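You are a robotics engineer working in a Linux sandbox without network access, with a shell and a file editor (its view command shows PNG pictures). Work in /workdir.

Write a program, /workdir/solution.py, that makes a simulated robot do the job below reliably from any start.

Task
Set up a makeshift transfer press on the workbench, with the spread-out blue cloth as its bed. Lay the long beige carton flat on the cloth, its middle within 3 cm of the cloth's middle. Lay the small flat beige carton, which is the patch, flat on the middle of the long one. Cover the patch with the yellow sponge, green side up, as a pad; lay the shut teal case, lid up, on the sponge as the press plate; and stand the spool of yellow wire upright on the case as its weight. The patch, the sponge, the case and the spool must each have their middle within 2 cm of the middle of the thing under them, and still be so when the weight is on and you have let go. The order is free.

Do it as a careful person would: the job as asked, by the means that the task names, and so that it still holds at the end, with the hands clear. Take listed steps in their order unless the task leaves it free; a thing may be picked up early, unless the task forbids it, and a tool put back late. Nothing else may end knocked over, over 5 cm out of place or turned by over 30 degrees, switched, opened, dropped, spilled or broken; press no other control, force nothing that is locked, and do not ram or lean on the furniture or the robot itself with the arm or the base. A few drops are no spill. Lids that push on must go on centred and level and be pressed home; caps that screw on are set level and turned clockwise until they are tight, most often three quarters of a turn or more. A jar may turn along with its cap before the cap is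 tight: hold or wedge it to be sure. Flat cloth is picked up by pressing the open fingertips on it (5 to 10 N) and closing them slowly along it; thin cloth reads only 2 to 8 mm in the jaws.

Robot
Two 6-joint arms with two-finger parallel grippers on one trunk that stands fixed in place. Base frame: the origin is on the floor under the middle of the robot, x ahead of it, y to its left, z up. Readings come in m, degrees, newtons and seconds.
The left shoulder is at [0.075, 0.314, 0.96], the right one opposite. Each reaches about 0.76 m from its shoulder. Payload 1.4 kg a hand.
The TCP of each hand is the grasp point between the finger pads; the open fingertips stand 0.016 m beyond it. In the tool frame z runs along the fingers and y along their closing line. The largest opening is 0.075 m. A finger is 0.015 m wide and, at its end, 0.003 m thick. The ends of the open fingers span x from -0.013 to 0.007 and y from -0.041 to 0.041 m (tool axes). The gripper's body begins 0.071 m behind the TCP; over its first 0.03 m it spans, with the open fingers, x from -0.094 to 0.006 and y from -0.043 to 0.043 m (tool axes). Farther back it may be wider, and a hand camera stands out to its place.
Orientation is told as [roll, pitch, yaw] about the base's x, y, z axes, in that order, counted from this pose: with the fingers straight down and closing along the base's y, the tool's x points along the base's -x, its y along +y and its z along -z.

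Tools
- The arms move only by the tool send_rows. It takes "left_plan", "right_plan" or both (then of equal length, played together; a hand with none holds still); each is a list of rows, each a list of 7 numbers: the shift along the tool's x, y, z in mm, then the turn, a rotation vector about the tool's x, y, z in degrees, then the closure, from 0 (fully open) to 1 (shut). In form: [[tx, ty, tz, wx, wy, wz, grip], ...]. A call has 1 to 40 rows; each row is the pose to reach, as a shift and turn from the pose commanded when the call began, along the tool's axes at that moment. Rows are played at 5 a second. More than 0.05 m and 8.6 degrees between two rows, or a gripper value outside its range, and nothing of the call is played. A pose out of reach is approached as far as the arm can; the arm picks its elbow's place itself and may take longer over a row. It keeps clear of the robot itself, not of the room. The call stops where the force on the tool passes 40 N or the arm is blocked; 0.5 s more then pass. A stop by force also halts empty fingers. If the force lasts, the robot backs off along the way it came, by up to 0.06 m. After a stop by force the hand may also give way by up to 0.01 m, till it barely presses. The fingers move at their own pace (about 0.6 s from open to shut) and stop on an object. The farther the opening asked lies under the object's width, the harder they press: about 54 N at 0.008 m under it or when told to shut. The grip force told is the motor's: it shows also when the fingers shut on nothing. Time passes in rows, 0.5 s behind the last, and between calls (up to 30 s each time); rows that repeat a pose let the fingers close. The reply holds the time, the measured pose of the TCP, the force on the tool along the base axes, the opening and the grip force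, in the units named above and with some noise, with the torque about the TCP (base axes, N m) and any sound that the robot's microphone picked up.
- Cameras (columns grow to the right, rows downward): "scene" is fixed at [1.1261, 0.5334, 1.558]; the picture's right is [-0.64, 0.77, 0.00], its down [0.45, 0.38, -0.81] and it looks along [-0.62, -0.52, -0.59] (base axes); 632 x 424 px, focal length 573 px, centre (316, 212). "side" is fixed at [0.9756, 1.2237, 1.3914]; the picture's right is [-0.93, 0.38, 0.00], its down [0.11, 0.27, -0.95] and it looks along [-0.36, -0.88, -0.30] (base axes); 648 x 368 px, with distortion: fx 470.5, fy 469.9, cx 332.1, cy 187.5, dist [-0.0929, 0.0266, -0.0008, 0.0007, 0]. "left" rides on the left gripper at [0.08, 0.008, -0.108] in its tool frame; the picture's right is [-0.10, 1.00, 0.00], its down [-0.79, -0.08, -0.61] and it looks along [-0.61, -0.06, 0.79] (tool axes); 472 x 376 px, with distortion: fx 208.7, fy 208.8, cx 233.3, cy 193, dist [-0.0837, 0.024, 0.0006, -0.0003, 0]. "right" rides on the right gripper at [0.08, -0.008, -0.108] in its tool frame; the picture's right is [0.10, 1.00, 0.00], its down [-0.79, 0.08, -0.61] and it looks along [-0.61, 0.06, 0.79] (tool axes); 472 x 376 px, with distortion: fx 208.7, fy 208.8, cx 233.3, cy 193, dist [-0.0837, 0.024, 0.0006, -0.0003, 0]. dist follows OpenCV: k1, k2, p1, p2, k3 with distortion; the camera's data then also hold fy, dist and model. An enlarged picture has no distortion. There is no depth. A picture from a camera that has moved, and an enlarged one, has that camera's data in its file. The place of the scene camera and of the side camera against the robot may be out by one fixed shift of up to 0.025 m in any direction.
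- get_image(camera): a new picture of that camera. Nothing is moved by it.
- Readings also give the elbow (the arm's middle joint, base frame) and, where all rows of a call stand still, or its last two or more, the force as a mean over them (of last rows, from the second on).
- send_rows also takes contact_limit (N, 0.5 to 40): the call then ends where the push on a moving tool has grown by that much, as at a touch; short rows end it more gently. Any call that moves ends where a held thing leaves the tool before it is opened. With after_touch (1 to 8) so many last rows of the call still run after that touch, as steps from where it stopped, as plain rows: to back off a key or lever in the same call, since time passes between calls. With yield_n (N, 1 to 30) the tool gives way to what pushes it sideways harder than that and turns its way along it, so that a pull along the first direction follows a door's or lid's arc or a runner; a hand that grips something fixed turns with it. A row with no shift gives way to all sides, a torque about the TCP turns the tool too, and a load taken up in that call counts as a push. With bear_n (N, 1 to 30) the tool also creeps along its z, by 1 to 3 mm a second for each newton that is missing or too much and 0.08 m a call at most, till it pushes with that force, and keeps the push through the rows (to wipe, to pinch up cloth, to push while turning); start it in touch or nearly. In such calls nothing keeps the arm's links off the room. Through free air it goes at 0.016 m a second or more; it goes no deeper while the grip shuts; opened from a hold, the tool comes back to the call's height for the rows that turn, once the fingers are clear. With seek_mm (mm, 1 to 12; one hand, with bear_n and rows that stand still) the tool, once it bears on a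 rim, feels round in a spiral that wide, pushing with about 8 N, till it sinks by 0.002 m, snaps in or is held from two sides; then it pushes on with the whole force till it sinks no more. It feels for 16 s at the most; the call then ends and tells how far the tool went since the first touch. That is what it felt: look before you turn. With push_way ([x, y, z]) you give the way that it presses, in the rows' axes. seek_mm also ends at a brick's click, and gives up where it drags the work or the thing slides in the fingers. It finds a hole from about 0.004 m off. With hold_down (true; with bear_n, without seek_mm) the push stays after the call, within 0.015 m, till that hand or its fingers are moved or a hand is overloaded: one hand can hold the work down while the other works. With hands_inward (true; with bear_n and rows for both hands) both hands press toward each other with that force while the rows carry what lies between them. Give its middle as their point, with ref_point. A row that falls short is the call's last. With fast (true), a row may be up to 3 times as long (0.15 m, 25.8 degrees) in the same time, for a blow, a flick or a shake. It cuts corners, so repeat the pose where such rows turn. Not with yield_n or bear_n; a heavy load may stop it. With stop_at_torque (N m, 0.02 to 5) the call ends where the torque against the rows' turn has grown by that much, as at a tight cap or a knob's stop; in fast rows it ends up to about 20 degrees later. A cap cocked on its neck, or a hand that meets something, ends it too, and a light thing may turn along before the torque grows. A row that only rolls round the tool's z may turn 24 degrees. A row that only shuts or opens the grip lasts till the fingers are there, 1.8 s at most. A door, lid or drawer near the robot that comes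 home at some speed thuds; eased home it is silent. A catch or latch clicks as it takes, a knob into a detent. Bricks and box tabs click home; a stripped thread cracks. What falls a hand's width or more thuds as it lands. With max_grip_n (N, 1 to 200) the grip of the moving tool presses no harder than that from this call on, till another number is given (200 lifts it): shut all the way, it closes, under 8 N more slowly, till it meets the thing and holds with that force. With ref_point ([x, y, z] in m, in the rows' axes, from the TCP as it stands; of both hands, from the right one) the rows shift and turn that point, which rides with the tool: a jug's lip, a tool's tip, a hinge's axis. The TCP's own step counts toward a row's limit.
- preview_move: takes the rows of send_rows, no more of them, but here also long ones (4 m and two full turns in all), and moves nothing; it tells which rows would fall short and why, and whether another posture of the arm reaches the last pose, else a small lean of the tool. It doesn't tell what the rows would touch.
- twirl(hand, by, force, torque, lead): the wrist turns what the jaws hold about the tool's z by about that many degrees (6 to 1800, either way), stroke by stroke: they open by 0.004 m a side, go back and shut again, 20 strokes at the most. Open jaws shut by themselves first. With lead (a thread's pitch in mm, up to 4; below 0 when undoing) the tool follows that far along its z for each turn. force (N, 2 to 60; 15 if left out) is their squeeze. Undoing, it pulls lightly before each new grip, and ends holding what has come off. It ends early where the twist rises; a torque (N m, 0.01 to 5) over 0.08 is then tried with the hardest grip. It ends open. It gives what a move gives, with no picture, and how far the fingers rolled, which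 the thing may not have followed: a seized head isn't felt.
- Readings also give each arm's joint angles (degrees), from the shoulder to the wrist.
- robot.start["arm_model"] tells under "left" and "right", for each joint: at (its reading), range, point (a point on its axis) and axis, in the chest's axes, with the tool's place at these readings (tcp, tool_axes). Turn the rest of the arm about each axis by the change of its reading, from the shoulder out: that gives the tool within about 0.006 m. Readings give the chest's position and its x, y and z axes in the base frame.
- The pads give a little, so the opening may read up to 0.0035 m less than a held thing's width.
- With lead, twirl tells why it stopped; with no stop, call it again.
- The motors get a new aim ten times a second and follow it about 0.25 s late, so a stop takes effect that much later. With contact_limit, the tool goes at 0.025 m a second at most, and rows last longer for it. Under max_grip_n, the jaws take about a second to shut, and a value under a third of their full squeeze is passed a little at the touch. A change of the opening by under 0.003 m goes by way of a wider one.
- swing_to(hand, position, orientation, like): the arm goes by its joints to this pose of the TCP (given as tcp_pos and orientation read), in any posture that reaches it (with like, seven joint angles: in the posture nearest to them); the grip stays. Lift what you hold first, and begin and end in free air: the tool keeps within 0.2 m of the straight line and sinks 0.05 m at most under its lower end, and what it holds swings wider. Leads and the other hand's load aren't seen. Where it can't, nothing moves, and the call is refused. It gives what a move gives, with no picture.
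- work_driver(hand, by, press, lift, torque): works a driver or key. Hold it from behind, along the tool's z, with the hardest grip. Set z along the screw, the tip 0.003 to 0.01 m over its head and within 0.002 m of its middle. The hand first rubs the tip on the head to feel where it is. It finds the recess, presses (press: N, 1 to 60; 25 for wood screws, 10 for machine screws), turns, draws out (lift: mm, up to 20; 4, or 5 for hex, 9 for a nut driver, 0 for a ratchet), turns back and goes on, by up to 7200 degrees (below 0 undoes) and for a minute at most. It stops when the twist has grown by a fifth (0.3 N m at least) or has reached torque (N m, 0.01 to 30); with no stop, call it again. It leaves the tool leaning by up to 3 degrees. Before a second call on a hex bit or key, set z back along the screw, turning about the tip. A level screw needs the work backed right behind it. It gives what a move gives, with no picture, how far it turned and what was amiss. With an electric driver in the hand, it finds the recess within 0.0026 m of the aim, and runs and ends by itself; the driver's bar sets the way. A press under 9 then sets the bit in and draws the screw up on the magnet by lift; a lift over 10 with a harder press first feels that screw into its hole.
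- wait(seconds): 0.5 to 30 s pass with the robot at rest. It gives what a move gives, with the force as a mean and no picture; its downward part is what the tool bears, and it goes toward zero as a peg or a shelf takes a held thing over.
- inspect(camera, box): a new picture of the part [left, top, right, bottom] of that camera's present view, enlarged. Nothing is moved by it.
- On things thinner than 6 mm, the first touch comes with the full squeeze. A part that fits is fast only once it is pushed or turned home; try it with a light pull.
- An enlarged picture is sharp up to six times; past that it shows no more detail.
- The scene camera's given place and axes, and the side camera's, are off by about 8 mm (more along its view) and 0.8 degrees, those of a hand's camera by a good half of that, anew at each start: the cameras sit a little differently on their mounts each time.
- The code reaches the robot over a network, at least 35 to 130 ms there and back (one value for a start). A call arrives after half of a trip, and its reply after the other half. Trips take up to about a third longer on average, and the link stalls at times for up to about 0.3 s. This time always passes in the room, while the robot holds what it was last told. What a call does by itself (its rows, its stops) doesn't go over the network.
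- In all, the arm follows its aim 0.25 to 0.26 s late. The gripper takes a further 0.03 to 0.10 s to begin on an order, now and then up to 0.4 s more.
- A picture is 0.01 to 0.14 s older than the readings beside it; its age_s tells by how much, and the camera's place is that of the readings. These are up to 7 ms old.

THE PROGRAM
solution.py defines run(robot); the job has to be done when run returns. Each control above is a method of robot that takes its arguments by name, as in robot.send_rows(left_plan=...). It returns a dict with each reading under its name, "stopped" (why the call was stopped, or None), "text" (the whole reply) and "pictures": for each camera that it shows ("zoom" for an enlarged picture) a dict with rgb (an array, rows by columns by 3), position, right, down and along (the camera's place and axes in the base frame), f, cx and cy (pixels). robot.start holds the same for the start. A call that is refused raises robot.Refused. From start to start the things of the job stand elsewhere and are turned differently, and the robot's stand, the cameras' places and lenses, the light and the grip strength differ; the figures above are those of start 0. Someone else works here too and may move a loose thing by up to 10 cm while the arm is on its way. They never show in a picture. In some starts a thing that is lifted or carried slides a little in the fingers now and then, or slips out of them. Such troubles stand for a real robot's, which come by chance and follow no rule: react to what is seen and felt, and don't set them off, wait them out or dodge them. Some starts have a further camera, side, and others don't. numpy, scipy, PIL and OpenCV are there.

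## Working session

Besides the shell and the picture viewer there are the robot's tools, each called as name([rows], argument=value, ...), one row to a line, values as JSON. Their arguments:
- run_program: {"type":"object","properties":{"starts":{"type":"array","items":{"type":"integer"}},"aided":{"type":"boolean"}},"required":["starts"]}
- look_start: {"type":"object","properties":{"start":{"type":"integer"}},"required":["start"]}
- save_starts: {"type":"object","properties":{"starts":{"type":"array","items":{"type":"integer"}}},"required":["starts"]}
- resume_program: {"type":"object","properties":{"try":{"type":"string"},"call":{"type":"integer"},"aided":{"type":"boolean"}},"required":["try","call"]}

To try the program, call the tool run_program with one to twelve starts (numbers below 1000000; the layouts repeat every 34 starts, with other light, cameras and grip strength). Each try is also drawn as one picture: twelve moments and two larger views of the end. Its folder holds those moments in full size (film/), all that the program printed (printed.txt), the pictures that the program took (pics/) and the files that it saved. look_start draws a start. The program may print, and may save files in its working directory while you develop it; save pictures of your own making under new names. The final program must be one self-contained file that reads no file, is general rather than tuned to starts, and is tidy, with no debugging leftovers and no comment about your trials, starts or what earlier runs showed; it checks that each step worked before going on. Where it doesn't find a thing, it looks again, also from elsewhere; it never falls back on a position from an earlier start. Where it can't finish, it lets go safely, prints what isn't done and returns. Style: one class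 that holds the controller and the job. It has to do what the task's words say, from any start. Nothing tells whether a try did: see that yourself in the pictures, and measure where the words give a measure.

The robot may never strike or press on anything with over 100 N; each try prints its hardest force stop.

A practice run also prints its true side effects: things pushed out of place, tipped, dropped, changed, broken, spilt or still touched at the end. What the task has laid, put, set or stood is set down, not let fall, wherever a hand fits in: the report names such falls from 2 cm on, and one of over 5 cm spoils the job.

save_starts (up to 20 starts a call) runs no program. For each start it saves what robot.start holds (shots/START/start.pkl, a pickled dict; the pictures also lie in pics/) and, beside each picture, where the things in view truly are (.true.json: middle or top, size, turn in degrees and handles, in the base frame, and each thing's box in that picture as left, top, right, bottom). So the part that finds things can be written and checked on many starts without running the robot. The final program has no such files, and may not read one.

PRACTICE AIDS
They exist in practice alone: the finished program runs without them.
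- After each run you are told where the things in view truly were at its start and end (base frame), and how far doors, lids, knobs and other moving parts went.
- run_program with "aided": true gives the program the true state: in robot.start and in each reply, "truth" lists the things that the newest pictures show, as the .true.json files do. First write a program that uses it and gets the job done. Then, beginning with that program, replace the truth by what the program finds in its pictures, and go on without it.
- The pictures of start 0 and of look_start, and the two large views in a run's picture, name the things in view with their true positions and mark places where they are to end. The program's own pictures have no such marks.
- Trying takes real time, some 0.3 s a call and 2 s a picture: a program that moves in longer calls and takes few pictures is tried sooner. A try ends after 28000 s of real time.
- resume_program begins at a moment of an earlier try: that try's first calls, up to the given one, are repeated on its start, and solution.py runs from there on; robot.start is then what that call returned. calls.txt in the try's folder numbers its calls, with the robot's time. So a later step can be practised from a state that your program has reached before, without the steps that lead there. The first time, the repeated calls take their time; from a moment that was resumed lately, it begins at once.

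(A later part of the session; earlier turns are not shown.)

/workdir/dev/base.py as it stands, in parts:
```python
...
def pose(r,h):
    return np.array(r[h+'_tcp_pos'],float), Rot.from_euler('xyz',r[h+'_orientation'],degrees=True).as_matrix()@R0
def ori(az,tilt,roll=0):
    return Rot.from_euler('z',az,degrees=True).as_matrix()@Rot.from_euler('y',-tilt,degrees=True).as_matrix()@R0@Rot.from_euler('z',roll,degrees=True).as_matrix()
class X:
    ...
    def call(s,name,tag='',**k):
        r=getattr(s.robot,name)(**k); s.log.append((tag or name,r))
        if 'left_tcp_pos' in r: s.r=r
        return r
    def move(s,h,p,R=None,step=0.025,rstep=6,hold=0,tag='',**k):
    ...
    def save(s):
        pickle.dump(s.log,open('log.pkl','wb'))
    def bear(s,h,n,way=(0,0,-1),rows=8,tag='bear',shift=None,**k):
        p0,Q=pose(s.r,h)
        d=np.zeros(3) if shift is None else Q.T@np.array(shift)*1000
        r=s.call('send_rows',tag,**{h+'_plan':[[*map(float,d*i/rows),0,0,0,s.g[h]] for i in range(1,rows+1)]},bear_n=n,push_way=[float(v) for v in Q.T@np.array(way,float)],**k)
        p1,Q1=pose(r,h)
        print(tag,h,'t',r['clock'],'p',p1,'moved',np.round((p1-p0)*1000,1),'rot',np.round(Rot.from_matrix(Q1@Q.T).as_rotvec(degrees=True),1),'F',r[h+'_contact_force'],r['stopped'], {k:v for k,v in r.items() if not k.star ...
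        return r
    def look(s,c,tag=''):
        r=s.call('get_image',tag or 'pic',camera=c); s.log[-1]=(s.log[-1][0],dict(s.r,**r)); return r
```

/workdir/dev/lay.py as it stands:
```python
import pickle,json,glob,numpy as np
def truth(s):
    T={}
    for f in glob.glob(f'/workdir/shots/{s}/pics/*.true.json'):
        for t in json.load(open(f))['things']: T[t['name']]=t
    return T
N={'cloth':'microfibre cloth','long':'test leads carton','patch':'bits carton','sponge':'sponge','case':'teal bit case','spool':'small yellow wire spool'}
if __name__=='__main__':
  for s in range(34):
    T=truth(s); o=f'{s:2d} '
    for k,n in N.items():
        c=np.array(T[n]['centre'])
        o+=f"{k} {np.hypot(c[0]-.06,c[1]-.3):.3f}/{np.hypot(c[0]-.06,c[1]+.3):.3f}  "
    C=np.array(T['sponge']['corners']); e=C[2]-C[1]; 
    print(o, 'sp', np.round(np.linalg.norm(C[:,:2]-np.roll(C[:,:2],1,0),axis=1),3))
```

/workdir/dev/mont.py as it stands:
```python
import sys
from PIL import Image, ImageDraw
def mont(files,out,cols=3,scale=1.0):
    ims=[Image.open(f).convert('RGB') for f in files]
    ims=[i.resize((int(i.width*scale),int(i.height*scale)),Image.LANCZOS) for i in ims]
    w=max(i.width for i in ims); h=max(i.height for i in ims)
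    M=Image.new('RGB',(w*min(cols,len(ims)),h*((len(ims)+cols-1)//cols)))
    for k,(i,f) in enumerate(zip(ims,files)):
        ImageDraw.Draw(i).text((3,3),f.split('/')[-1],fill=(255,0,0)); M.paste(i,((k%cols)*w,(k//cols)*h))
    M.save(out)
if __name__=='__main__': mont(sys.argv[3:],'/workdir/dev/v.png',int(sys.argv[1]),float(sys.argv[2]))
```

View /workdir/dev/v.png

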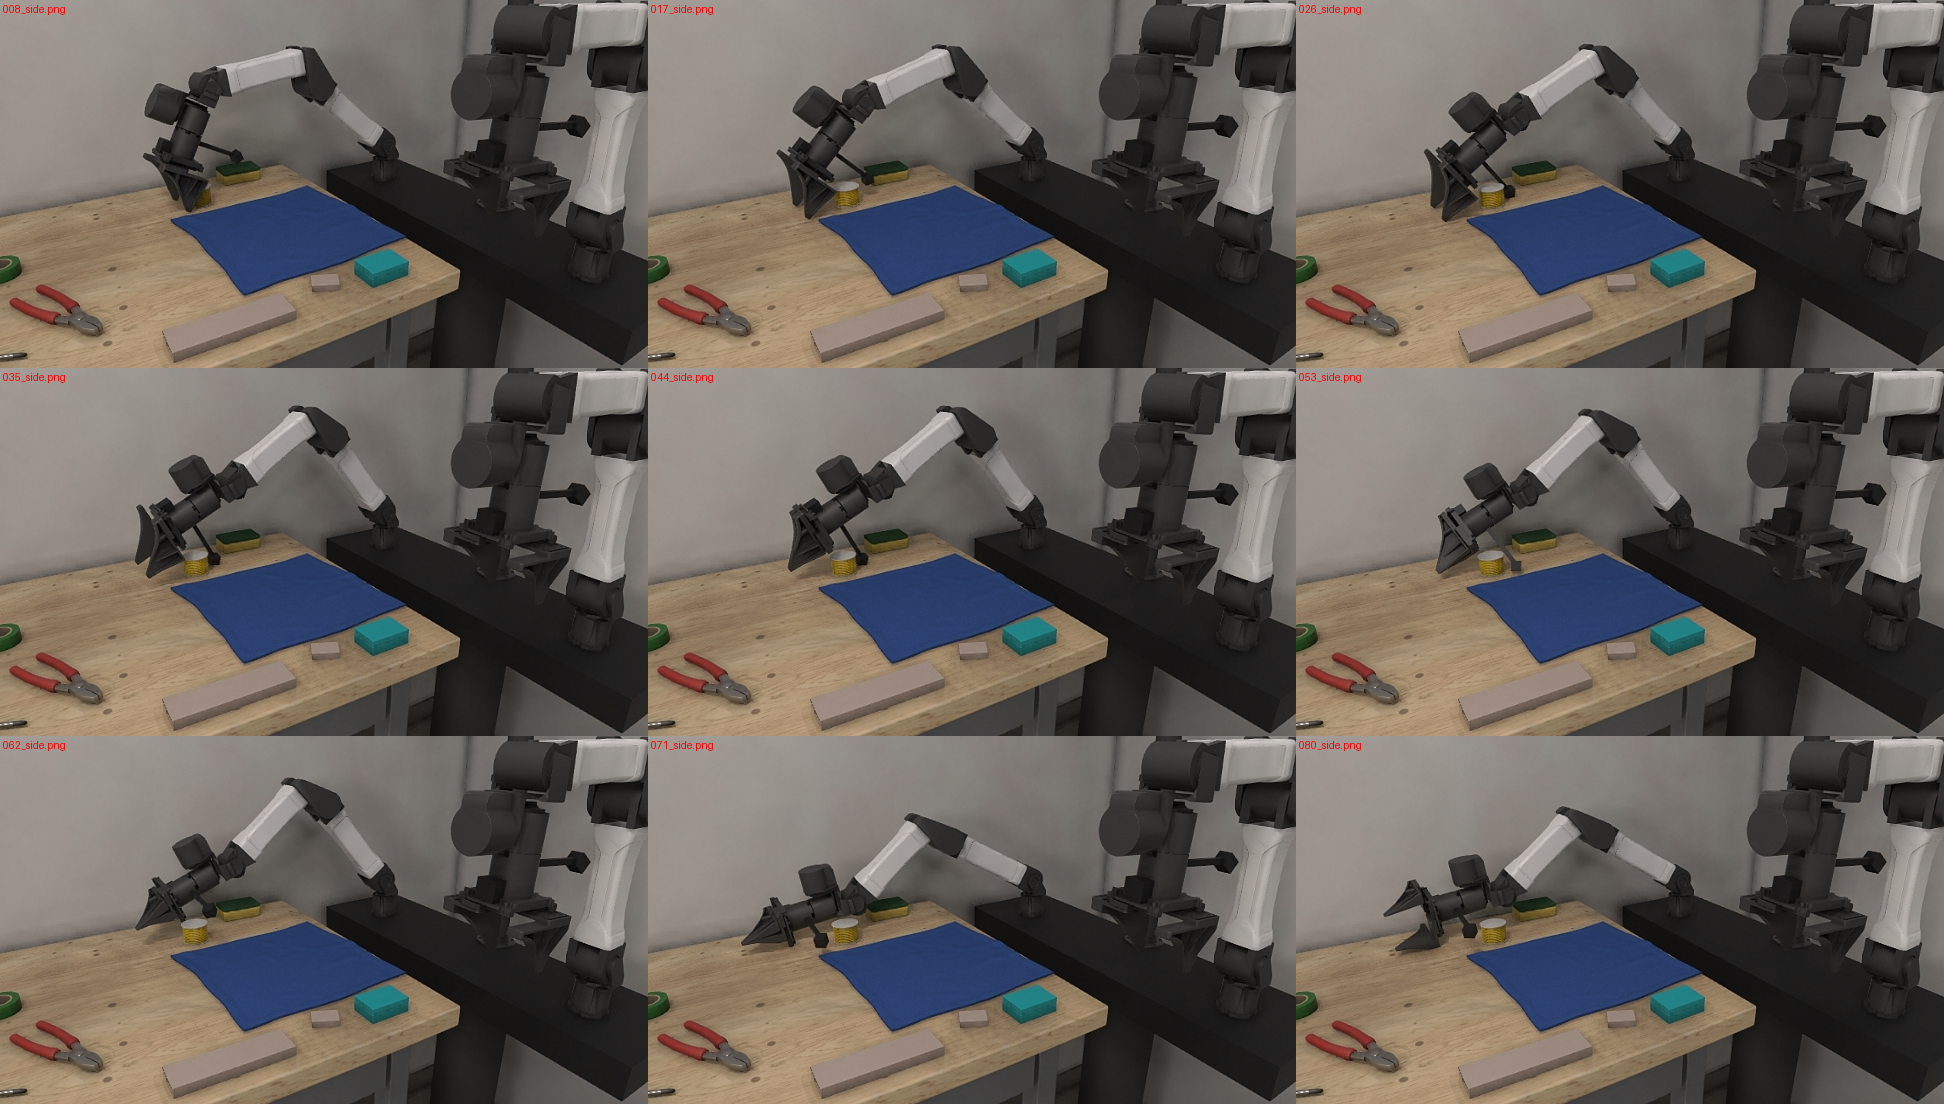

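```bash
cd /workdir; cat > dev/col.py <<'E'
import pickle,json,numpy as np,cv2
from lay import N
def feats(rgb):
    L=np.log(rgb.astype(np.float32)+4); return np.stack([L[...,0]-L[...,1],L[...,2]-L[...,1],L[...,1]],-1)
for s in range(0,40,2):
    d=pickle.load(open(f'/workdir/shots/{s}/start.pkl','rb')); im=d['pictures']['scene']['rgb']; F=feats(cv2.GaussianBlur(im,(0,0),.7))
    T={t['name']:t for t in json.load(open(f'/workdir/shots/{s}/pics/000_scene.true.json'))['things']}
    w=(F[...,1]<-.15)&(F[...,0]>.08)&(F[...,2]>4.5)
    W=np.median(F[w],0); o=f'{s:2d} wood {np.round(W,2)} sd {np.round(F[w].std(0),3)} |'
    for k,n in N.items():
        l,t,r,b=T[n]['box']; cx=(l+r)//2; cy=int(t+(b-t)*(.25 if k=='spool' else .42))
        o+=f' {k} {np.round(np.median(F[cy-1:cy+2,cx-2:cx+3].reshape(-1,3),0)-W,2)}'
    print(o.replace('  ',' '))
E
cd dev; python3 col.py; cd ../runs/004_start8/pics;  python3 ../../../dev/mont.py 4 1 $(ls *_right.png | sed -n '2,9p')
```

```text
 0 wood [ 0.2 -0.29 4.97] sd [0.018 0.083 0.113] | cloth [-0.5  0.76 -0.69] long [-0.03 0.16 0.09] patch [-0.04 0.16 0.03] sponge [-0.58 -0.14 -0.74] case [-1.36 0.27 0. ] spool [-0.12 0.21 0.15]
 2 wood [ 0.12 -0.2  5.08] sd [0.018 0.092 0.099] | cloth [-0.52 0.75 -0.66] long [-0.03 0.16 0.06] patch [-0.03 0.16 0.04] sponge [-0.54 -0.1 -0.74] case [-1.38 0.26 0.02] spool [-0.11 0.19 0.23]
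 4 wood [ 0.18 -0.27 5.11] sd [0.026 0.057 0.147] | cloth [-0.5  0.75 -0.75] long [-0.03 0.16 0.09] patch [-0.01 0.14 -0.34] sponge [-0.55 -0.14 -0.8 ] case [-1.12 0.23 -0.53] spool [-0.12 0.19 0.16]
 6 wood [ 0.14 -0.25 4.98] sd [0.018 0.091 0.145] | cloth [-0.53 0.76 -0.71] long [-0.04 0.17 0.09] patch [-0.04 0.16 0.07] sponge [-0.56 -0.12 -0.73] case [-1.41 0.27 0.01] spool [-0.12 0.2  0.18]
 8 wood [ 0.2 -0.26 4.91] sd [0.019 0.093 0.119] | cloth [-0.53 0.76 -0.69] long [-0.04 0.17 0.1 ] patch [-0.04 0.17 0.05] sponge [-0.6 -0.16 -1.08] case [-1.4  0.26 0.04] spool [-0.12 0.2  0.17]
10 wood [ 0.13 -0.28 5.04] sd [0.02 0.06 0.142] | cloth [-0.52 0.74 -0.69] long [-0.04 0.16 0.11] patch [-0.03 0.16 0.07] sponge [-0.56 -0.14 -0.76] case [-1.31 0.26 0.03] spool [-0.11 0.2  0.2 ]
12 wood [ 0.16 -0.24 5.14] sd [0.018 0.073 0.152] | cloth [-0.49 0.75 -0.71] long [-0.03 0.14 0.06] patch [-0.03 0.15 0.01] sponge [-0.57 -0.15 -0.91] case [-1.32 0.24 -0.03] spool [-0.11 0.18 0.19]
14 wood [ 0.13 -0.25 5. ] sd [0.018 0.054 0.114] | cloth [-0.52 0.75 -0.68] long [-0.04 0.16 0.08] patch [-0.03 0.17 0.05] sponge [-0.58 -0.14 -0.73] case [-1.4  0.27 0.03] spool [-0.12 0.19 0.18]
16 wood [ 0.13 -0.22 5.01] sd [0.017 0.062 0.144] | cloth [-0.54 0.75 -0.69] long [-0.04 0.17 0.09] patch [-0.04 0.15 0. ] sponge [-0.58 -0.14 -0.81] case [-1.38 0.25 -0.02] spool [-0.12 0.19 0.14]
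18 wood [ 0.2 -0.3 4.9] sd [0.021 0.058 0.117] | cloth [-0.52 0.75 -0.71] long [-0.04 0.16 0.12] patch [-0.04 0.15 0.06] sponge [-0.58 -0.15 -0.74] case [-1.39 0.27 0.02] spool [-0.12 0.2  0.18]
20 wood [ 0.18 -0.29 5.03] sd [0.022 0.066 0.137] | cloth [-0.52 0.74 -0.69] long [-0.04 0.16 0.07] patch [-0.04 0.16 0.08] sponge [-0.58 -0.15 -0.73] case [-1.32 0.27 0. ] spool [-0.12 0.2  0.13]
22 wood [ 0.12 -0.24 4.98] sd [0.019 0.041 0.134] | cloth [-0.51 0.75 -0.68] long [-0.03 0.16 0.08] patch [-0.03 0.17 0.07] sponge [-0.59 -0.13 -0.69] case [-1.18 0.25 0.05] spool [-0.12 0.19 0.21]
24 wood [ 0.17 -0.25 4.96] sd [0.021 0.037 0.142] | cloth [-0.51 0.73 -0.69] long [-0.03 0.14 0.09] patch [-0.03 0.13 0.06] sponge [-0.58 -0.18 -0.73] case [-1.32 0.23 0.03] spool [-0.11 0.17 0.18]
26 wood [ 0.15 -0.24 4.93] sd [0.018 0.073 0.105] | cloth [-0.53 0.75 -0.72] long [-0.03 0.17 0.04] patch [-0.04 0.16 0.02] sponge [-0.58 -0.13 -0.8 ] case [-1.38 0.27 -0.01] spool [-0.12 0.2  0.2 ]
28 wood [ 0.09 -0.25 4.76] sd [0.01 0.256 0.085] | cloth [-0.55 0.79 -0.6 ] long [-0.07 0.19 0.15] patch [-0.07 0.19 0.11] sponge [-0.62 -0.11 -0.62] case [-1.47 0.29 0.09] spool [-0.15 0.23 0.31]
30 wood [ 0.17 -0.34 4.97] sd [0.024 0.092 0.123] | cloth [-0.51 0.75 -0.68] long [-0.03 0.17 0.1 ] patch [-0.03 0.17 0.04] sponge [-0.58 -0.16 -0.72] case [-1.27 0.26 0.03] spool [-0.12 0.19 0.15]
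32 wood [ 0.09 -0.2  5.2 ] sd [0.016 0.165 0.153] | cloth [-0.53 0.75 -0.58] long [-0.05 0.17 0.15] patch [-0.05 0.17 0.11] sponge [-0.59 -0.12 -0.7 ] case [-1.38 0.26 0.08] spool [-0.13 0.2  0.28]
34 wood [ 0.13 -0.21 5.23] sd [0.017 0.078 0.147] | cloth [-0.51 0.73 -0.66] long [-0.03 0.14 0.11] patch [-0.03 0.14 0.05] sponge [-0.56 -0.15 -0.71] case [-1.3  0.24 0.02] spool [-0.11 0.18 0.15]
36 wood [ 0.1 -0.19 4.98] sd [0.01 0.06 0.097] | cloth [-0.54 0.75 -0.67] long [-0.04 0.15 0.09] patch [-0.03 0.16 0.07] sponge [-0.6 -0.15 -0.75] case [-1.39 0.25 0.05] spool [-0.12 0.18 0.24]
38 wood [ 0.15 -0.25 4.8 ] sd [0.02 0.029 0.111] | cloth [-0.53 0.76 -0.71] long [-0.04 0.16 0.12] patch [-0.02 0.16 -0.33] sponge [-0.59 -0.16 -0.73] case [-0.78 0.25 0.09] spool [-0.12 0.19 0.23]
```

View /workdir/dev/v.png

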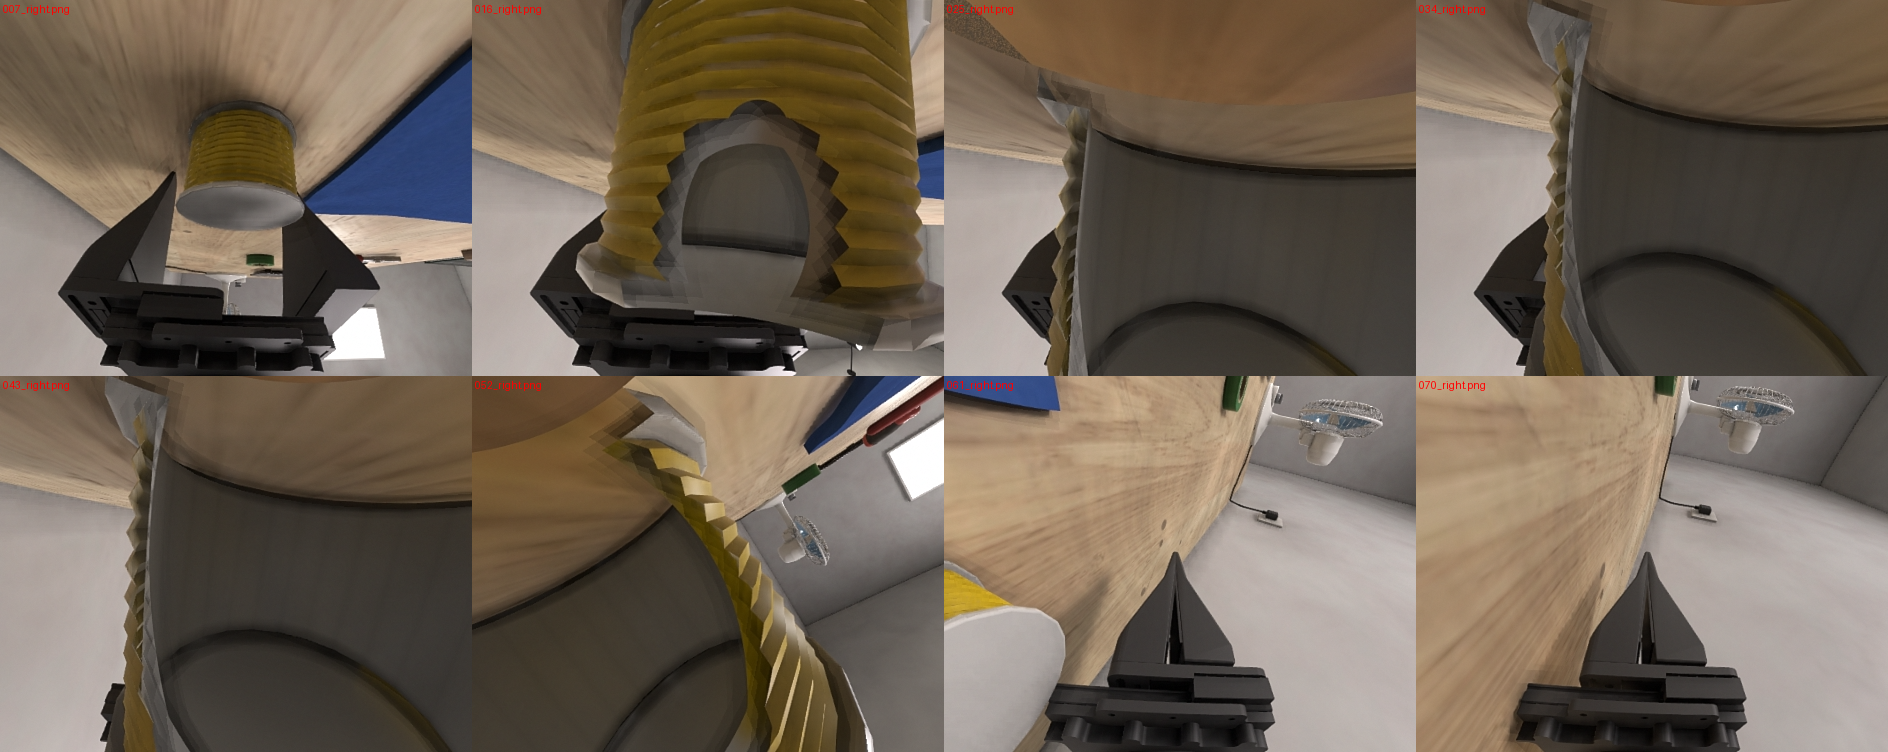

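```bash
cd /workdir
cat > dev/col2.py <<'E'
import pickle,numpy as np,cv2,sys
log=pickle.load(open(sys.argv[1]+'/log.pkl','rb'))
for tag,r in log:
    for c,p in r['pictures'].items():
        L=np.log(cv2.GaussianBlur(p['rgb'],(0,0),.7).astype(np.float32)+4); a=L[...,0]-L[...,1]; b=L[...,2]-L[...,1]; l=L[...,1]
        w=(b<-.1)&(b>-.45)&(a>.03)&(l>4.3); k=(b>.3)&(a<-.2)&(a>-.6)
        if w.sum()>500 and k.sum()>500: print(c,'wood',np.round([np.median(a[w]),np.median(b[w]),np.median(l[w])],3),np.round(np.percentile(b[w],[5,95]),2),'cloth',np.round([np.median(a[k]),np.median(b[k]),np.median(l[k])],3))
E
python3 dev/col2.py runs/003_start1 | sort -s -k1,1
```

```text
left wood [ 0.082 -0.231  4.7  ] [-0.25 -0.16] cloth [-0.432  0.511  4.331]
left wood [ 0.088 -0.232  4.868] [-0.26 -0.18] cloth [-0.438  0.516  4.344]
left wood [ 0.089 -0.233  4.804] [-0.26 -0.18] cloth [-0.442  0.519  4.277]
right wood [ 0.097 -0.237  4.984] [-0.28 -0.15] cloth [-0.42   0.511  4.263]
right wood [ 0.102 -0.24   4.92 ] [-0.27 -0.15] cloth [-0.428  0.517  4.205]
right wood [ 0.095 -0.221  4.997] [-0.25 -0.14] cloth [-0.426  0.513  4.248]
right wood [ 0.092 -0.211  5.112] [-0.24 -0.13] cloth [-0.412  0.506  4.382]
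right wood [ 0.092 -0.212  5.037] [-0.24 -0.13] cloth [-0.419  0.511  4.304]
right wood [ 0.091 -0.21   5.088] [-0.24 -0.13] cloth [-0.418  0.508  4.331]
right wood [ 0.091 -0.211  5.063] [-0.24 -0.13] cloth [-0.427  0.511  4.174]
right wood [ 0.099 -0.231  5.017] [-0.26 -0.14] cloth [-0.426  0.511  4.263]
scene wood [ 0.084 -0.221  4.898] [-0.25 -0.19] cloth [-0.452  0.54   4.22 ]
scene wood [ 0.084 -0.221  4.898] [-0.25 -0.19] cloth [-0.452  0.54   4.22 ]
scene wood [ 0.084 -0.221  4.89 ] [-0.25 -0.19] cloth [-0.452  0.54   4.205]
scene wood [ 0.084 -0.221  4.89 ] [-0.25 -0.19] cloth [-0.452  0.54   4.205]
scene wood [ 0.084 -0.221  4.89 ] [-0.25 -0.19] cloth [-0.452  0.54   4.205]
side wood [ 0.166 -0.277  4.828] [-0.3  -0.19] cloth [-0.359  0.483  4.078]
side wood [ 0.166 -0.276  4.828] [-0.3  -0.19] cloth [-0.359  0.484  4.094]
zoom wood [ 0.084 -0.228  4.913] [-0.25 -0.19] cloth [-0.45   0.541  4.317]
```

```bash
cd /workdir; cat >> dev/base.py <<'E'
    def go(s,h,p,R=None,tag='go',n=5,**k):
        for i in range(n):
            r=s.move(h,p,R,tag=tag,**k)
            if np.linalg.norm(pose(r,h)[0]-p)<.003: break
        return r
    def truth(s,name):
        r=s.call('get_image','scene',camera='scene')
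        t=[t for t in r['truth'] if t['name']==name][0]
        print('   TRUTH',name,t['centre'],t.get('yaw'),t.get('tilt')); return np.array(t['centre'])
def ik(h,p,R):
    base=np.array([.06,.3 if h=='left' else -.3,.96]); W=p-.044*R[:,0]-.1664*R[:,2]-base
    u=np.array([W[0],W[1],0]); r=np.linalg.norm(u); u/=r; n=np.array([-u[1],u[0],0])
    z=R[:,2]; d=np.array([z@u,z[2]]); d/=np.linalg.norm(d)
    P=np.array([r-.02,W[2]])-.074*d
    return np.linalg.norm(P)
E
cat > dev/e3.py <<'E'
def run(robot):
    x=X(robot)
    try:
        c=x.truth('small yellow wire spool'); h='right'
        p,R=pose(x.r,h); x.go(h,p+[0,0,.12],ori(0,30),tag='up',n=2)
        x.g[h]=1
        u=np.array([c[0]-.06,c[1]+.3,0]); rr=np.linalg.norm(u); u/=rr; az=np.degrees(np.arctan2(u[1],u[0]))
        for k in range(3):
            R=ori(az+2,73,42)
            tip=c+[0,0,.02]+u*.005
            while ik(h,tip-R@[.007,0,.016]+[0,0,.015],R)>.513: tip-=u*.001
            print('tip offset',(tip-c)@u)
            P=tip-R@[.007,0,.016]
            x.go(h,P-u*.05+[0,0,.07],R,n=2)
            x.go(h,P+[0,0,.025],R)
            x.look('right')
            x.bear(h,1,rows=15)
            x.look('right'); x.truth('small yellow wire spool')
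            x.bear(h,1,rows=15,shift=-u*.04)
            x.look('right'); x.look('side'); x.truth('small yellow wire spool')
            x.go(h,pose(x.r,h)[0]+[0,0,.04],R,n=3)
            c=x.truth('small yellow wire spool')
    finally:
        x.save()
E
cat dev/base.py dev/e3.py > solution.py
```

```text
(no output)
```

run_program(starts=[30], aided=true)

```text
start 30: the program ran to its end; ended at 55 s after 57 calls; force stops 0; side effects: none; picture: runs/005_start30/film.png
truly, at the start (base frame, m): test leads carton middle [0.594, 0.376, 0.908], turned 135.0 degrees; microfibre cloth middle [0.526, -0.067, 0.903], its own corners [[0.762, -0.049, 0.903], [0.515, 0.16, 0.904], [0.301, -0.082, 0.903], [0.547, -0.291, 0.905]], 100% lying open; bits carton middle [0.421, 0.134, 0.906], turned 22.0 degrees; sponge middle [0.67, -0.231, 0.916]; teal bit case middle [0.366, 0.091, 0.908], turned 135.0 degrees; small yellow wire spool middle [0.832, -0.235, 0.92], turned -100.0 degrees; bit case lid middle [0.366, 0.091, 0.921], turned 135.0 degrees
truly, at the end (base frame, m): test leads carton middle [0.594, 0.376, 0.908], turned 135.0 degrees; microfibre cloth middle [0.526, -0.067, 0.903], its own corners [[0.762, -0.049, 0.903], [0.515, 0.16, 0.904], [0.301, -0.082, 0.903], [0.547, -0.291, 0.905]], 100% lying open; bits carton middle [0.421, 0.134, 0.906], turned 22.0 degrees; sponge middle [0.691, -0.253, 0.916]; teal bit case middle [0.366, 0.091, 0.908], turned 135.0 degrees; small yellow wire spool middle [0.834, -0.235, 0.92], turned -100.0 degrees; bit case lid middle [0.366, 0.091, 0.921], turned 135.0 degrees
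 0.2  0.3 -0. ] F [4.7, -0.4, 4.4] None {}
   TRUTH small yellow wire spool [0.832, -0.235, 0.92] -100.0 0
bear right t 35.7 p [ 0.7632 -0.2411  0.9572] moved [-33.9   2.6  -9. ] rot [ 0.8 -2.   0.1] F [9.4, 0.6, 4.8] None {}
   TRUTH small yellow wire spool [0.832, -0.235, 0.92] -100.0 0
go right t 37.1 p [ 0.7535 -0.2449  0.9602] err [ -9.7  -3.8 -37. ] rot [-2.1  5.5 -0.1] F [-9.8, 0.2, -1.3] q [1.2, 55.6, 0.0, 53.8, 3.4, 85.4, 38.4] None
go right t 38.1 p [ 0.7629 -0.2454  0.9885] err [-0.3 -4.3 -8.7] rot [-1.4  1.1 -0.3] F [-9.2, -0.5, -2.8] q [1.1, 55.5, 0.0, 51.6, 1.3, 85.3, 39.1] None
go right t 39.0 p [ 0.7652 -0.2429  0.9942] err [ 2.  -1.8 -3. ] rot [ 0.1  0.1 -0.5] F [-2.5, 0.4, -1.2] q [1.2, 55.4, 0.0, 51.4, 0.3, 85.1, 40.5] None
   TRUTH small yellow wire spool [0.832, -0.235, 0.92] -100.0 0
tip offset -0.02200000000000051
go right t 40.1 p [ 0.7505 -0.2445  1.0163] err [ 3.4  2.8 -3.4] rot [ 0.3 -0.2  0.2] F [11.9, 1.3, 0.8] q [0.8, 50.2, 0.0, 56.3, 0.3, 83.9, 40.5] None
go right t 40.9 p [ 0.7472 -0.2471  1.0182] err [ 0.1  0.2 -1.5] rot [0.4 0.4 0.1] F [5.9, 0.3, -0.2] q [0.6, 49.4, 0.0, 56.8, 1.2, 83.8, 40.4] None
go right t 42.0 p [ 0.795  -0.243   1.0042] err [-2.   0.1 29.5] rot [ 0.1 -2.8  0.3] F [-14.2, -0.4, 0.1] q [0.9, 68.5, 0.0, 26.5, 9.3, 84.0, 40.3] None
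go right t 43.0 p [ 0.7979 -0.2422  0.9893] err [ 0.9  0.9 14.6] rot [ 1.3 -1.5  0.1] F [3.5, 1.0, 4.1] q [0.9, 72.0, 0.0, 22.2, 11.2, 83.8, 41.4] None
go right t 43.8 p [ 0.7959 -0.2426  0.9733] err [-1.1  0.5 -1.4] rot [0.4 0.5 0.1] F [-7.9, 0.1, 3.4] q [1.0, 73.0, 0.0, 21.8, 12.8, 84.3, 40.6] None
bear right t 47.5 p [ 0.7956 -0.2425  0.9599] moved [ -0.3   0.1 -13.4] rot [-0.2  0.8 -0.1] F [6.6, 1.1, 4.9] None {}
   TRUTH small yellow wire spool [0.834, -0.235, 0.92] -100.0 0
bear right t 51.3 p [ 0.7666 -0.2469  0.9625] moved [-29.   -4.4   2.6] rot [ 0.  -4.4 -0.8] F [7.8, 1.3, 3.5] None {}
   TRUTH small yellow wire spool [0.834, -0.235, 0.92] -100.0 0
go right t 52.7 p [ 0.7584 -0.2487  0.9667] err [ -8.2  -1.8 -35.8] rot [-1.5  5.9  0.2] F [-14.5, 0.3, -0.6] q [0.6, 57.6, 0.0, 48.5, 7.1, 84.4, 38.7] None
go right t 53.7 p [ 0.7656 -0.246   0.9774] err [ -1.    0.9 -25.1] rot [-0.6  2.3  0. ] F [4.7, 0.8, -2.7] q [0.8, 57.5, 0.0, 49.4, 2.6, 84.4, 39.7] None
go right t 54.7 p [ 0.7669 -0.2475  1.0013] err [ 0.3 -0.6 -1.2] rot [-0.1 -0.   0.4] F [1.1, 0.7, -0.7] q [0.5, 56.2, 0.0, 48.4, 2.5, 83.7, 39.9] None
   TRUTH small yellow wire spool [0.834, -0.235, 0.92] -100.0 0
```

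```bash
cd /workdir/runs/005_start30; grep -v "^go" printed.txt | cut -c1-150 | head -16; cd pics; ls; python3 ../../../dev/mont.py 4 1 $(ls *_right.png | sed -n '2,4p;9p')
```

```text
   TRUTH small yellow wire spool [0.832, -0.235, 0.92] -100.0 0
up right t 1.7 p [ 0.3969 -0.3036  1.0036] err [-1.3 -0.2 -1.1] rot [-0.3  0.3  0.1] F [2.5, -0.7, 0.7] q [-0.6, -3.4, 0.0, 104.8, 48.9, 89.9, -0.7] N
tip offset -0.02200000000000051
bear right t 14.8 p [ 0.7965 -0.243   0.9691] moved [ 0.  -0.6 -2.3] rot [-0.   0.5 -0.1] F [-9.8, -0.6, 3.7] None {}
   TRUTH small yellow wire spool [0.832, -0.235, 0.92] -100.0 0
bear right t 18.5 p [ 0.7606 -0.237   0.9583] moved [-35.9   6.  -10.8] rot [ 0.5 -1.4  0.3] F [2.3, 1.6, 6.0] None {}
   TRUTH small yellow wire spool [0.832, -0.235, 0.92] -100.0 0
   TRUTH small yellow wire spool [0.832, -0.235, 0.92] -100.0 0
tip offset -0.02200000000000051
bear right t 31.9 p [ 0.7971 -0.2437  0.9662] moved [-0.7  0.  -2.9] rot [ 0.2  0.3 -0. ] F [4.7, -0.4, 4.4] None {}
   TRUTH small yellow wire spool [0.832, -0.235, 0.92] -100.0 0
bear right t 35.7 p [ 0.7632 -0.2411  0.9572] moved [-33.9   2.6  -9. ] rot [ 0.8 -2.   0.1] F [9.4, 0.6, 4.8] None {}
   TRUTH small yellow wire spool [0.832, -0.235, 0.92] -100.0 0
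   TRUTH small yellow wire spool [0.832, -0.235, 0.92] -100.0 0
tip offset -0.02200000000000051
bear right t 47.5 p [ 0.7956 -0.2425  0.9599] moved [ -0.3   0.1 -13.4] rot [-0.2  0.8 -0.1] F [6.6, 1.1, 4.9] None {}
000_left.json
000_left.png
000_right.json
000_right.png
000_scene.json
000_scene.png
000_side.json
000_side.png
001_scene.json
001_scene.png
012_right.json
012_right.png
014_right.json
014_right.png
015_scene.json
015_scene.png
017_right.json
017_right.png
018_side.json
018_side.png
019_scene.json
019_scene.png
023_scene.json
023_scene.png
032_right.json
032_right.png
034_right.json
034_right.png
035_scene.json
035_scene.png
037_right.json
037_right.png
038_side.json
038_side.png
039_scene.json
039_scene.png
043_scene.json
043_scene.png
049_right.json
049_right.png
052_right.json
052_right.png
053_scene.json
053_scene.png
055_right.json
055_right.png
056_side.json
056_side.png
057_scene.json
057_scene.png
061_scene.json
061_scene.png
```

View /workdir/dev/v.png

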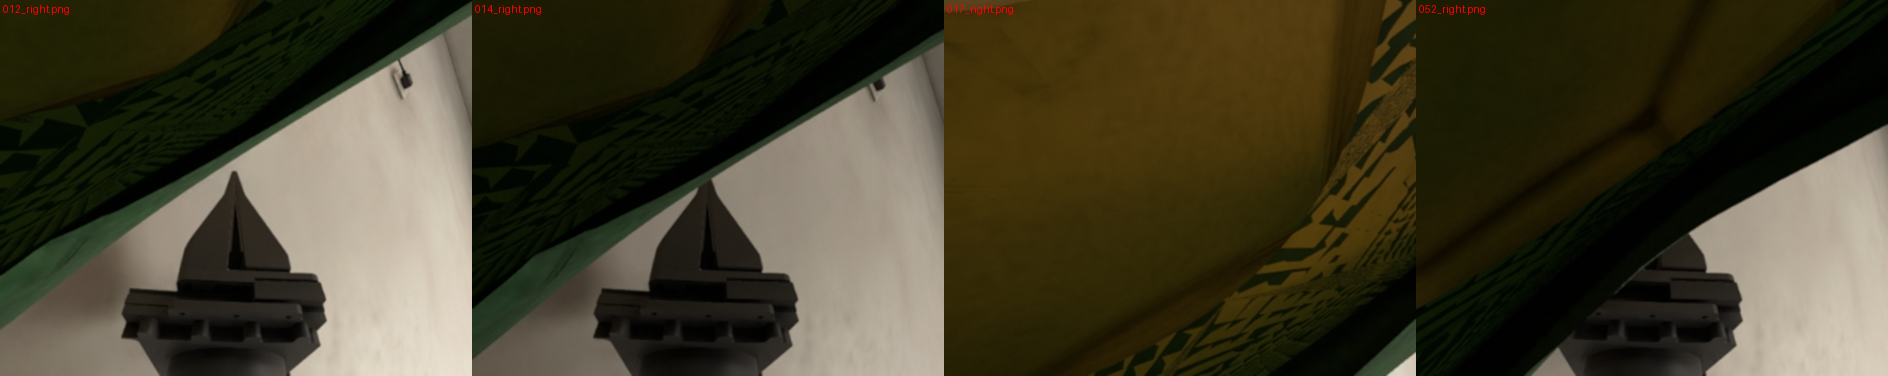

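```bash
cd /workdir; cat > dev/vis0.py <<'E'
import numpy as np, cv2
from scipy.spatial.transform import Rotation as Rot
from scipy.ndimage import map_coordinates
def ramp(x,lo,hi): return np.clip((x-lo)/(hi-lo),0,1)
def block(l,w,z0,z1,r=0):
    if r: ring=[(sx*(l/2-r)+r*np.cos(a),sy*(w/2-r)+r*np.sin(a)) for k,(sx,sy) in enumerate(((1,1),(-1,1),(-1,-1),(1,-1))) for a in np.radians(90*k+np.linspace(0,90,7))]
    else: ring=[(l/2,w/2),(-l/2,w/2),(-l/2,-w/2),(l/2,-w/2)]
    return np.array([(x,y,z) for z in (z0,z1) for x,y in ring])
SH={'long':block(.168,.049,0,.016),'patch':block(.042,.03,0,.012),'case':block(.07,.05,0,.026),'sponge':block(.096,.066,0,.032,.008),'spool':block(.056,.056,0,.04,.028)}
def cast_of(rgb):
    L=np.log(cv2.GaussianBlur(rgb,(0,0),.7).astype(np.float32)+4); a=L[...,0]-L[...,1]; b=L[...,2]-L[...,1]
    k=(b>.3)&(a<-.2)&(a>-.65)&(L[...,1]>3.7)
    return None if k.sum()<1500 else np.array([np.median(a[k])+.52,np.median(b[k])-.75,np.median(L[...,1][k])+.7])
class View:
    def __init__(s,p,cast):
        rgb=p['rgb']; s.f=p['f']; s.c=np.array([p['cx'],p['cy']])
        if 'dist' in p:
            K=np.array([[p['f'],0,p['cx']],[0,p['fy'],p['cy']],[0,0,1]]); K2=K.copy(); K2[1,1]=p['f']
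            rgb=cv2.undistort(rgb,K,np.array(p['dist']),None,K2)
        s.rgb=rgb; s.o=np.array(p['position']); u,_,vt=np.linalg.svd(np.array([p['right'],p['down'],p['along']])); s.A=u@vt
        L=np.log(cv2.GaussianBlur(rgb,(0,0),.7).astype(np.float32)+4)
        s.a=L[...,0]-L[...,1]-cast[0]; s.b=L[...,2]-L[...,1]-cast[1]; s.l=L[...,1]-cast[2]
    def proj(s,P):
        q=(P-s.o)@s.A.T; return s.c+s.f*q[...,:2]/np.maximum(q[...,2:],.005)
    def map(s,k):
        a,b,l=s.a,s.b,s.l
        if k=='cloth': return ramp(b,.15,.45)*ramp(a,-.85,-.65)
        if k=='case': return ramp(-a,.3,.7)*ramp(b,0,.15)*ramp(-a-b,-.05,.15)
        if k in('long','patch'): return ramp(b,.04,.13)*ramp(b,.3,.22)*ramp(a,-.115,-.06)*ramp(l,-1.5,-1.2)
        green=ramp(-a,.12,.36)*ramp(b,.12,.02); yellow=ramp(-b,.1,.4)*ramp(a,.3,.2)
        if k=='sponge': return np.maximum(green,yellow)
        if k=='spool': return np.maximum(yellow,ramp(b,.05,.15)*ramp(b,.35,.27)*ramp(a,-.25,-.18)*ramp(l,-.6,-.3))
def outline(v,V):
    px=v.proj(V); idx=cv2.convexHull(px.astype(np.float32),returnPoints=False)[:,0]
    per=np.linalg.norm(px[idx]-px[np.roll(idx,1)],axis=1).sum(); S=[];Nn=[]; c=px.mean(0)
    for i,j in zip(idx,np.roll(idx,1)):
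        e=px[j]-px[i]; L=np.linalg.norm(e)
        if L<.3: continue
        n=np.array([e[1],-e[0]])/L; n*=np.sign(n@(px[i]-c)); m=max(1,int(L/per*80))
        for t in (np.arange(m)+.5)/m: S.append(V[i]+t*(V[j]-V[i])); Nn.append(n)
    return np.array(S),np.array(Nn)
def edges(M,px,n,reach):
    t=np.arange(-reach-2,reach+2.1,.5); Q=px[:,None]+t[None,:,None]*n[:,None]
    pr=map_coordinates(M,[Q[...,1],Q[...,0]],order=1,cval=np.nan)
    drop=pr[:,:-8]-pr[:,8:]; tt=t[4:-4]; drop=np.nan_to_num(drop)
    sc=drop*np.exp(-.5*(tt/reach)**2); k=sc.argmax(1); r=np.arange(len(px))
    g=np.nan_to_num(np.maximum(pr[:,:-1]-pr[:,1:],0)); tg=(t[1:]+t[:-1])/2
    w=g*(np.abs(tg[None]-tt[k][:,None])<2.5); off=(w*tg).sum(1)/(w.sum(1)+1e-9)
    return off,drop[r,k]
def pnp(v,bodies,pivot,x0=None,draw=None):
    """camera error (rotation about pivot, shift) with bodies at known poses"""
    o0,A0=v.o.copy(),v.A.copy(); x=np.zeros(6) if x0 is None else x0.copy(); sig=np.array([.1]*3+[.03]*3)
    def setx(x):
        R=Rot.from_rotvec(x[:3]).as_matrix(); v.o=pivot+R@(o0-pivot)+x[3:]; v.A=A0@R.T
    maps={k:v.map(k) for k,_ in bodies}
    dark=(v.l<-1.0)&(np.abs(v.a+.12)<.15)
    for reach in (25,25,20,15,12,8,6,4,3,3,3):
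        setx(x); S=[];Nn=[];T=[];W=[]
        for k,V in bodies:
            if k=='cloth':
                Sx=V; px=v.proj(V); e=np.roll(px,-1,0)-np.roll(px,1,0); n=np.stack([e[:,1],-e[:,0]],1); n/=np.linalg.norm(n,axis=1)[:,None]+1e-9
                pin=v.proj(V+.002*(V.mean(0)-V)/.16); n*=np.sign(((px-pin)*n).sum(1))[:,None]
                ok=((V-v.o)@v.A[2])>.03; Sx,n=Sx[ok],n[ok]
            else:
                if ((V-v.o)@v.A[2]).min()<.02: continue
                Sx,n=outline(v,V)
            if not len(Sx): continue
            px=v.proj(Sx); off,d=edges(maps[k],px,n,reach); tg=px+off[:,None]*n
            q=tg+2.5*n; dk=map_coordinates(dark.astype(np.float32),[q[:,1],q[:,0]],order=1,cval=1)
            S.append(Sx);Nn.append(n);T.append(tg);W.append((d>.4)*(dk<.3)/(1+(off/(reach/3))**2))
        S,Nn,T,W=map(np.concatenate,(S,Nn,T,W))
        def res(x): setx(x); return ((v.proj(S)-T)*Nn).sum(1)
        r=res(x); J=np.stack([(res(x+np.eye(6)[i]*1e-5)-r)/1e-5 for i in range(6)],1)
        H=J.T@(J*W[:,None])/9+np.diag(1/sig**2); x=x-np.linalg.solve(H,J.T@(W*r)/9+x/sig**2)
    r=res(x)
    if draw is not None:
        im=cv2.resize(v.rgb,None,fx=2,fy=2)
        for p,w in zip(v.proj(S),W):
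            if np.abs(p).max()<3000: cv2.circle(im,tuple(int(u*2+1) for u in p),1,(255,0,0) if w>.3 else (255,255,0),-1)
        draw.append(im)
    return x,np.sqrt((W*r*r).sum()/W.sum()),W.sum(),np.sqrt(np.diag(np.linalg.inv(H)))
NAMES={'long':'test leads carton','patch':'bits carton','sponge':'sponge','case':'teal bit case','spool':'small yellow wire spool'}
def bodies_of(truth):
    T={t['name']:t for t in truth}; B=[]
    for k,n in NAMES.items():
        if n not in T: continue
        t=T[n]; c=np.array(t['centre'])
        if k=='sponge':
            C=np.array(t['corners']); e=max((C[1]-C[0],C[2]-C[1]),key=lambda e:np.hypot(*e[:2])); yaw=np.degrees(np.arctan2(e[1],e[0])); c[2]-=.016
        else: yaw=t['yaw']+90; c[2]=t['foot_top_z'][0]
        B.append((k,SH[k]@Rot.from_euler('z',yaw,degrees=True).as_matrix().T+c))
    return B
E
cat > dev/e4.py <<'E'
def run(robot):
    x=X(robot)
    try:
        for h in ('left','right'):
            p,R=pose(x.r,h); x.go(h,[p[0],p[1],1.03],ori(0,30),tag='up',n=2)
        x.look('scene')
        for t in robot.start['truth']:
            if t['name'] in('sponge','small yellow wire spool','teal bit case','bits carton','test leads carton') and 'box' in t:
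                l,tp,r,b=t['box']; x.call('inspect',camera='scene',box=[l-15,tp-15,r+15,b+15])
        for h,sy in (('right',-1),('left',1)):
            for r,az,z,tilt,roll in ((.35,30,1.05,0,0),(.35,30,.97,0,0),(.45,30,1.05,25,0),(.45,30,.98,25,0),(.45,30,.945,25,0),(.45,30,.98,25,0),(.45,30,1.05,25,0),(.55,25,1.05,45,0),(.55,25,.99,45,0),(.55,25,.96,45,0),(.55,25,1.05,45,0),(.64,20,1.02,55,0),(.64,20,.98,50,0),(.45,35,1.0,30,30),(.45,35,1.0,30,-30)):
                a=-sy*az if h=='right' else -sy*(az+14)
                x.go(h,[.06+r*np.cos(np.radians(a)),sy*.3+r*np.sin(np.radians(a)),z],ori(a,tilt,roll),n=3)
                x.look(h,f'{r} {z} {tilt} {roll}')
            x.go(h,[.35,sy*.3,1.06],ori(0,30),n=1)
    finally:
        x.save()
E
cat dev/base.py dev/e4.py > solution.py
```

```text
(no output)
```

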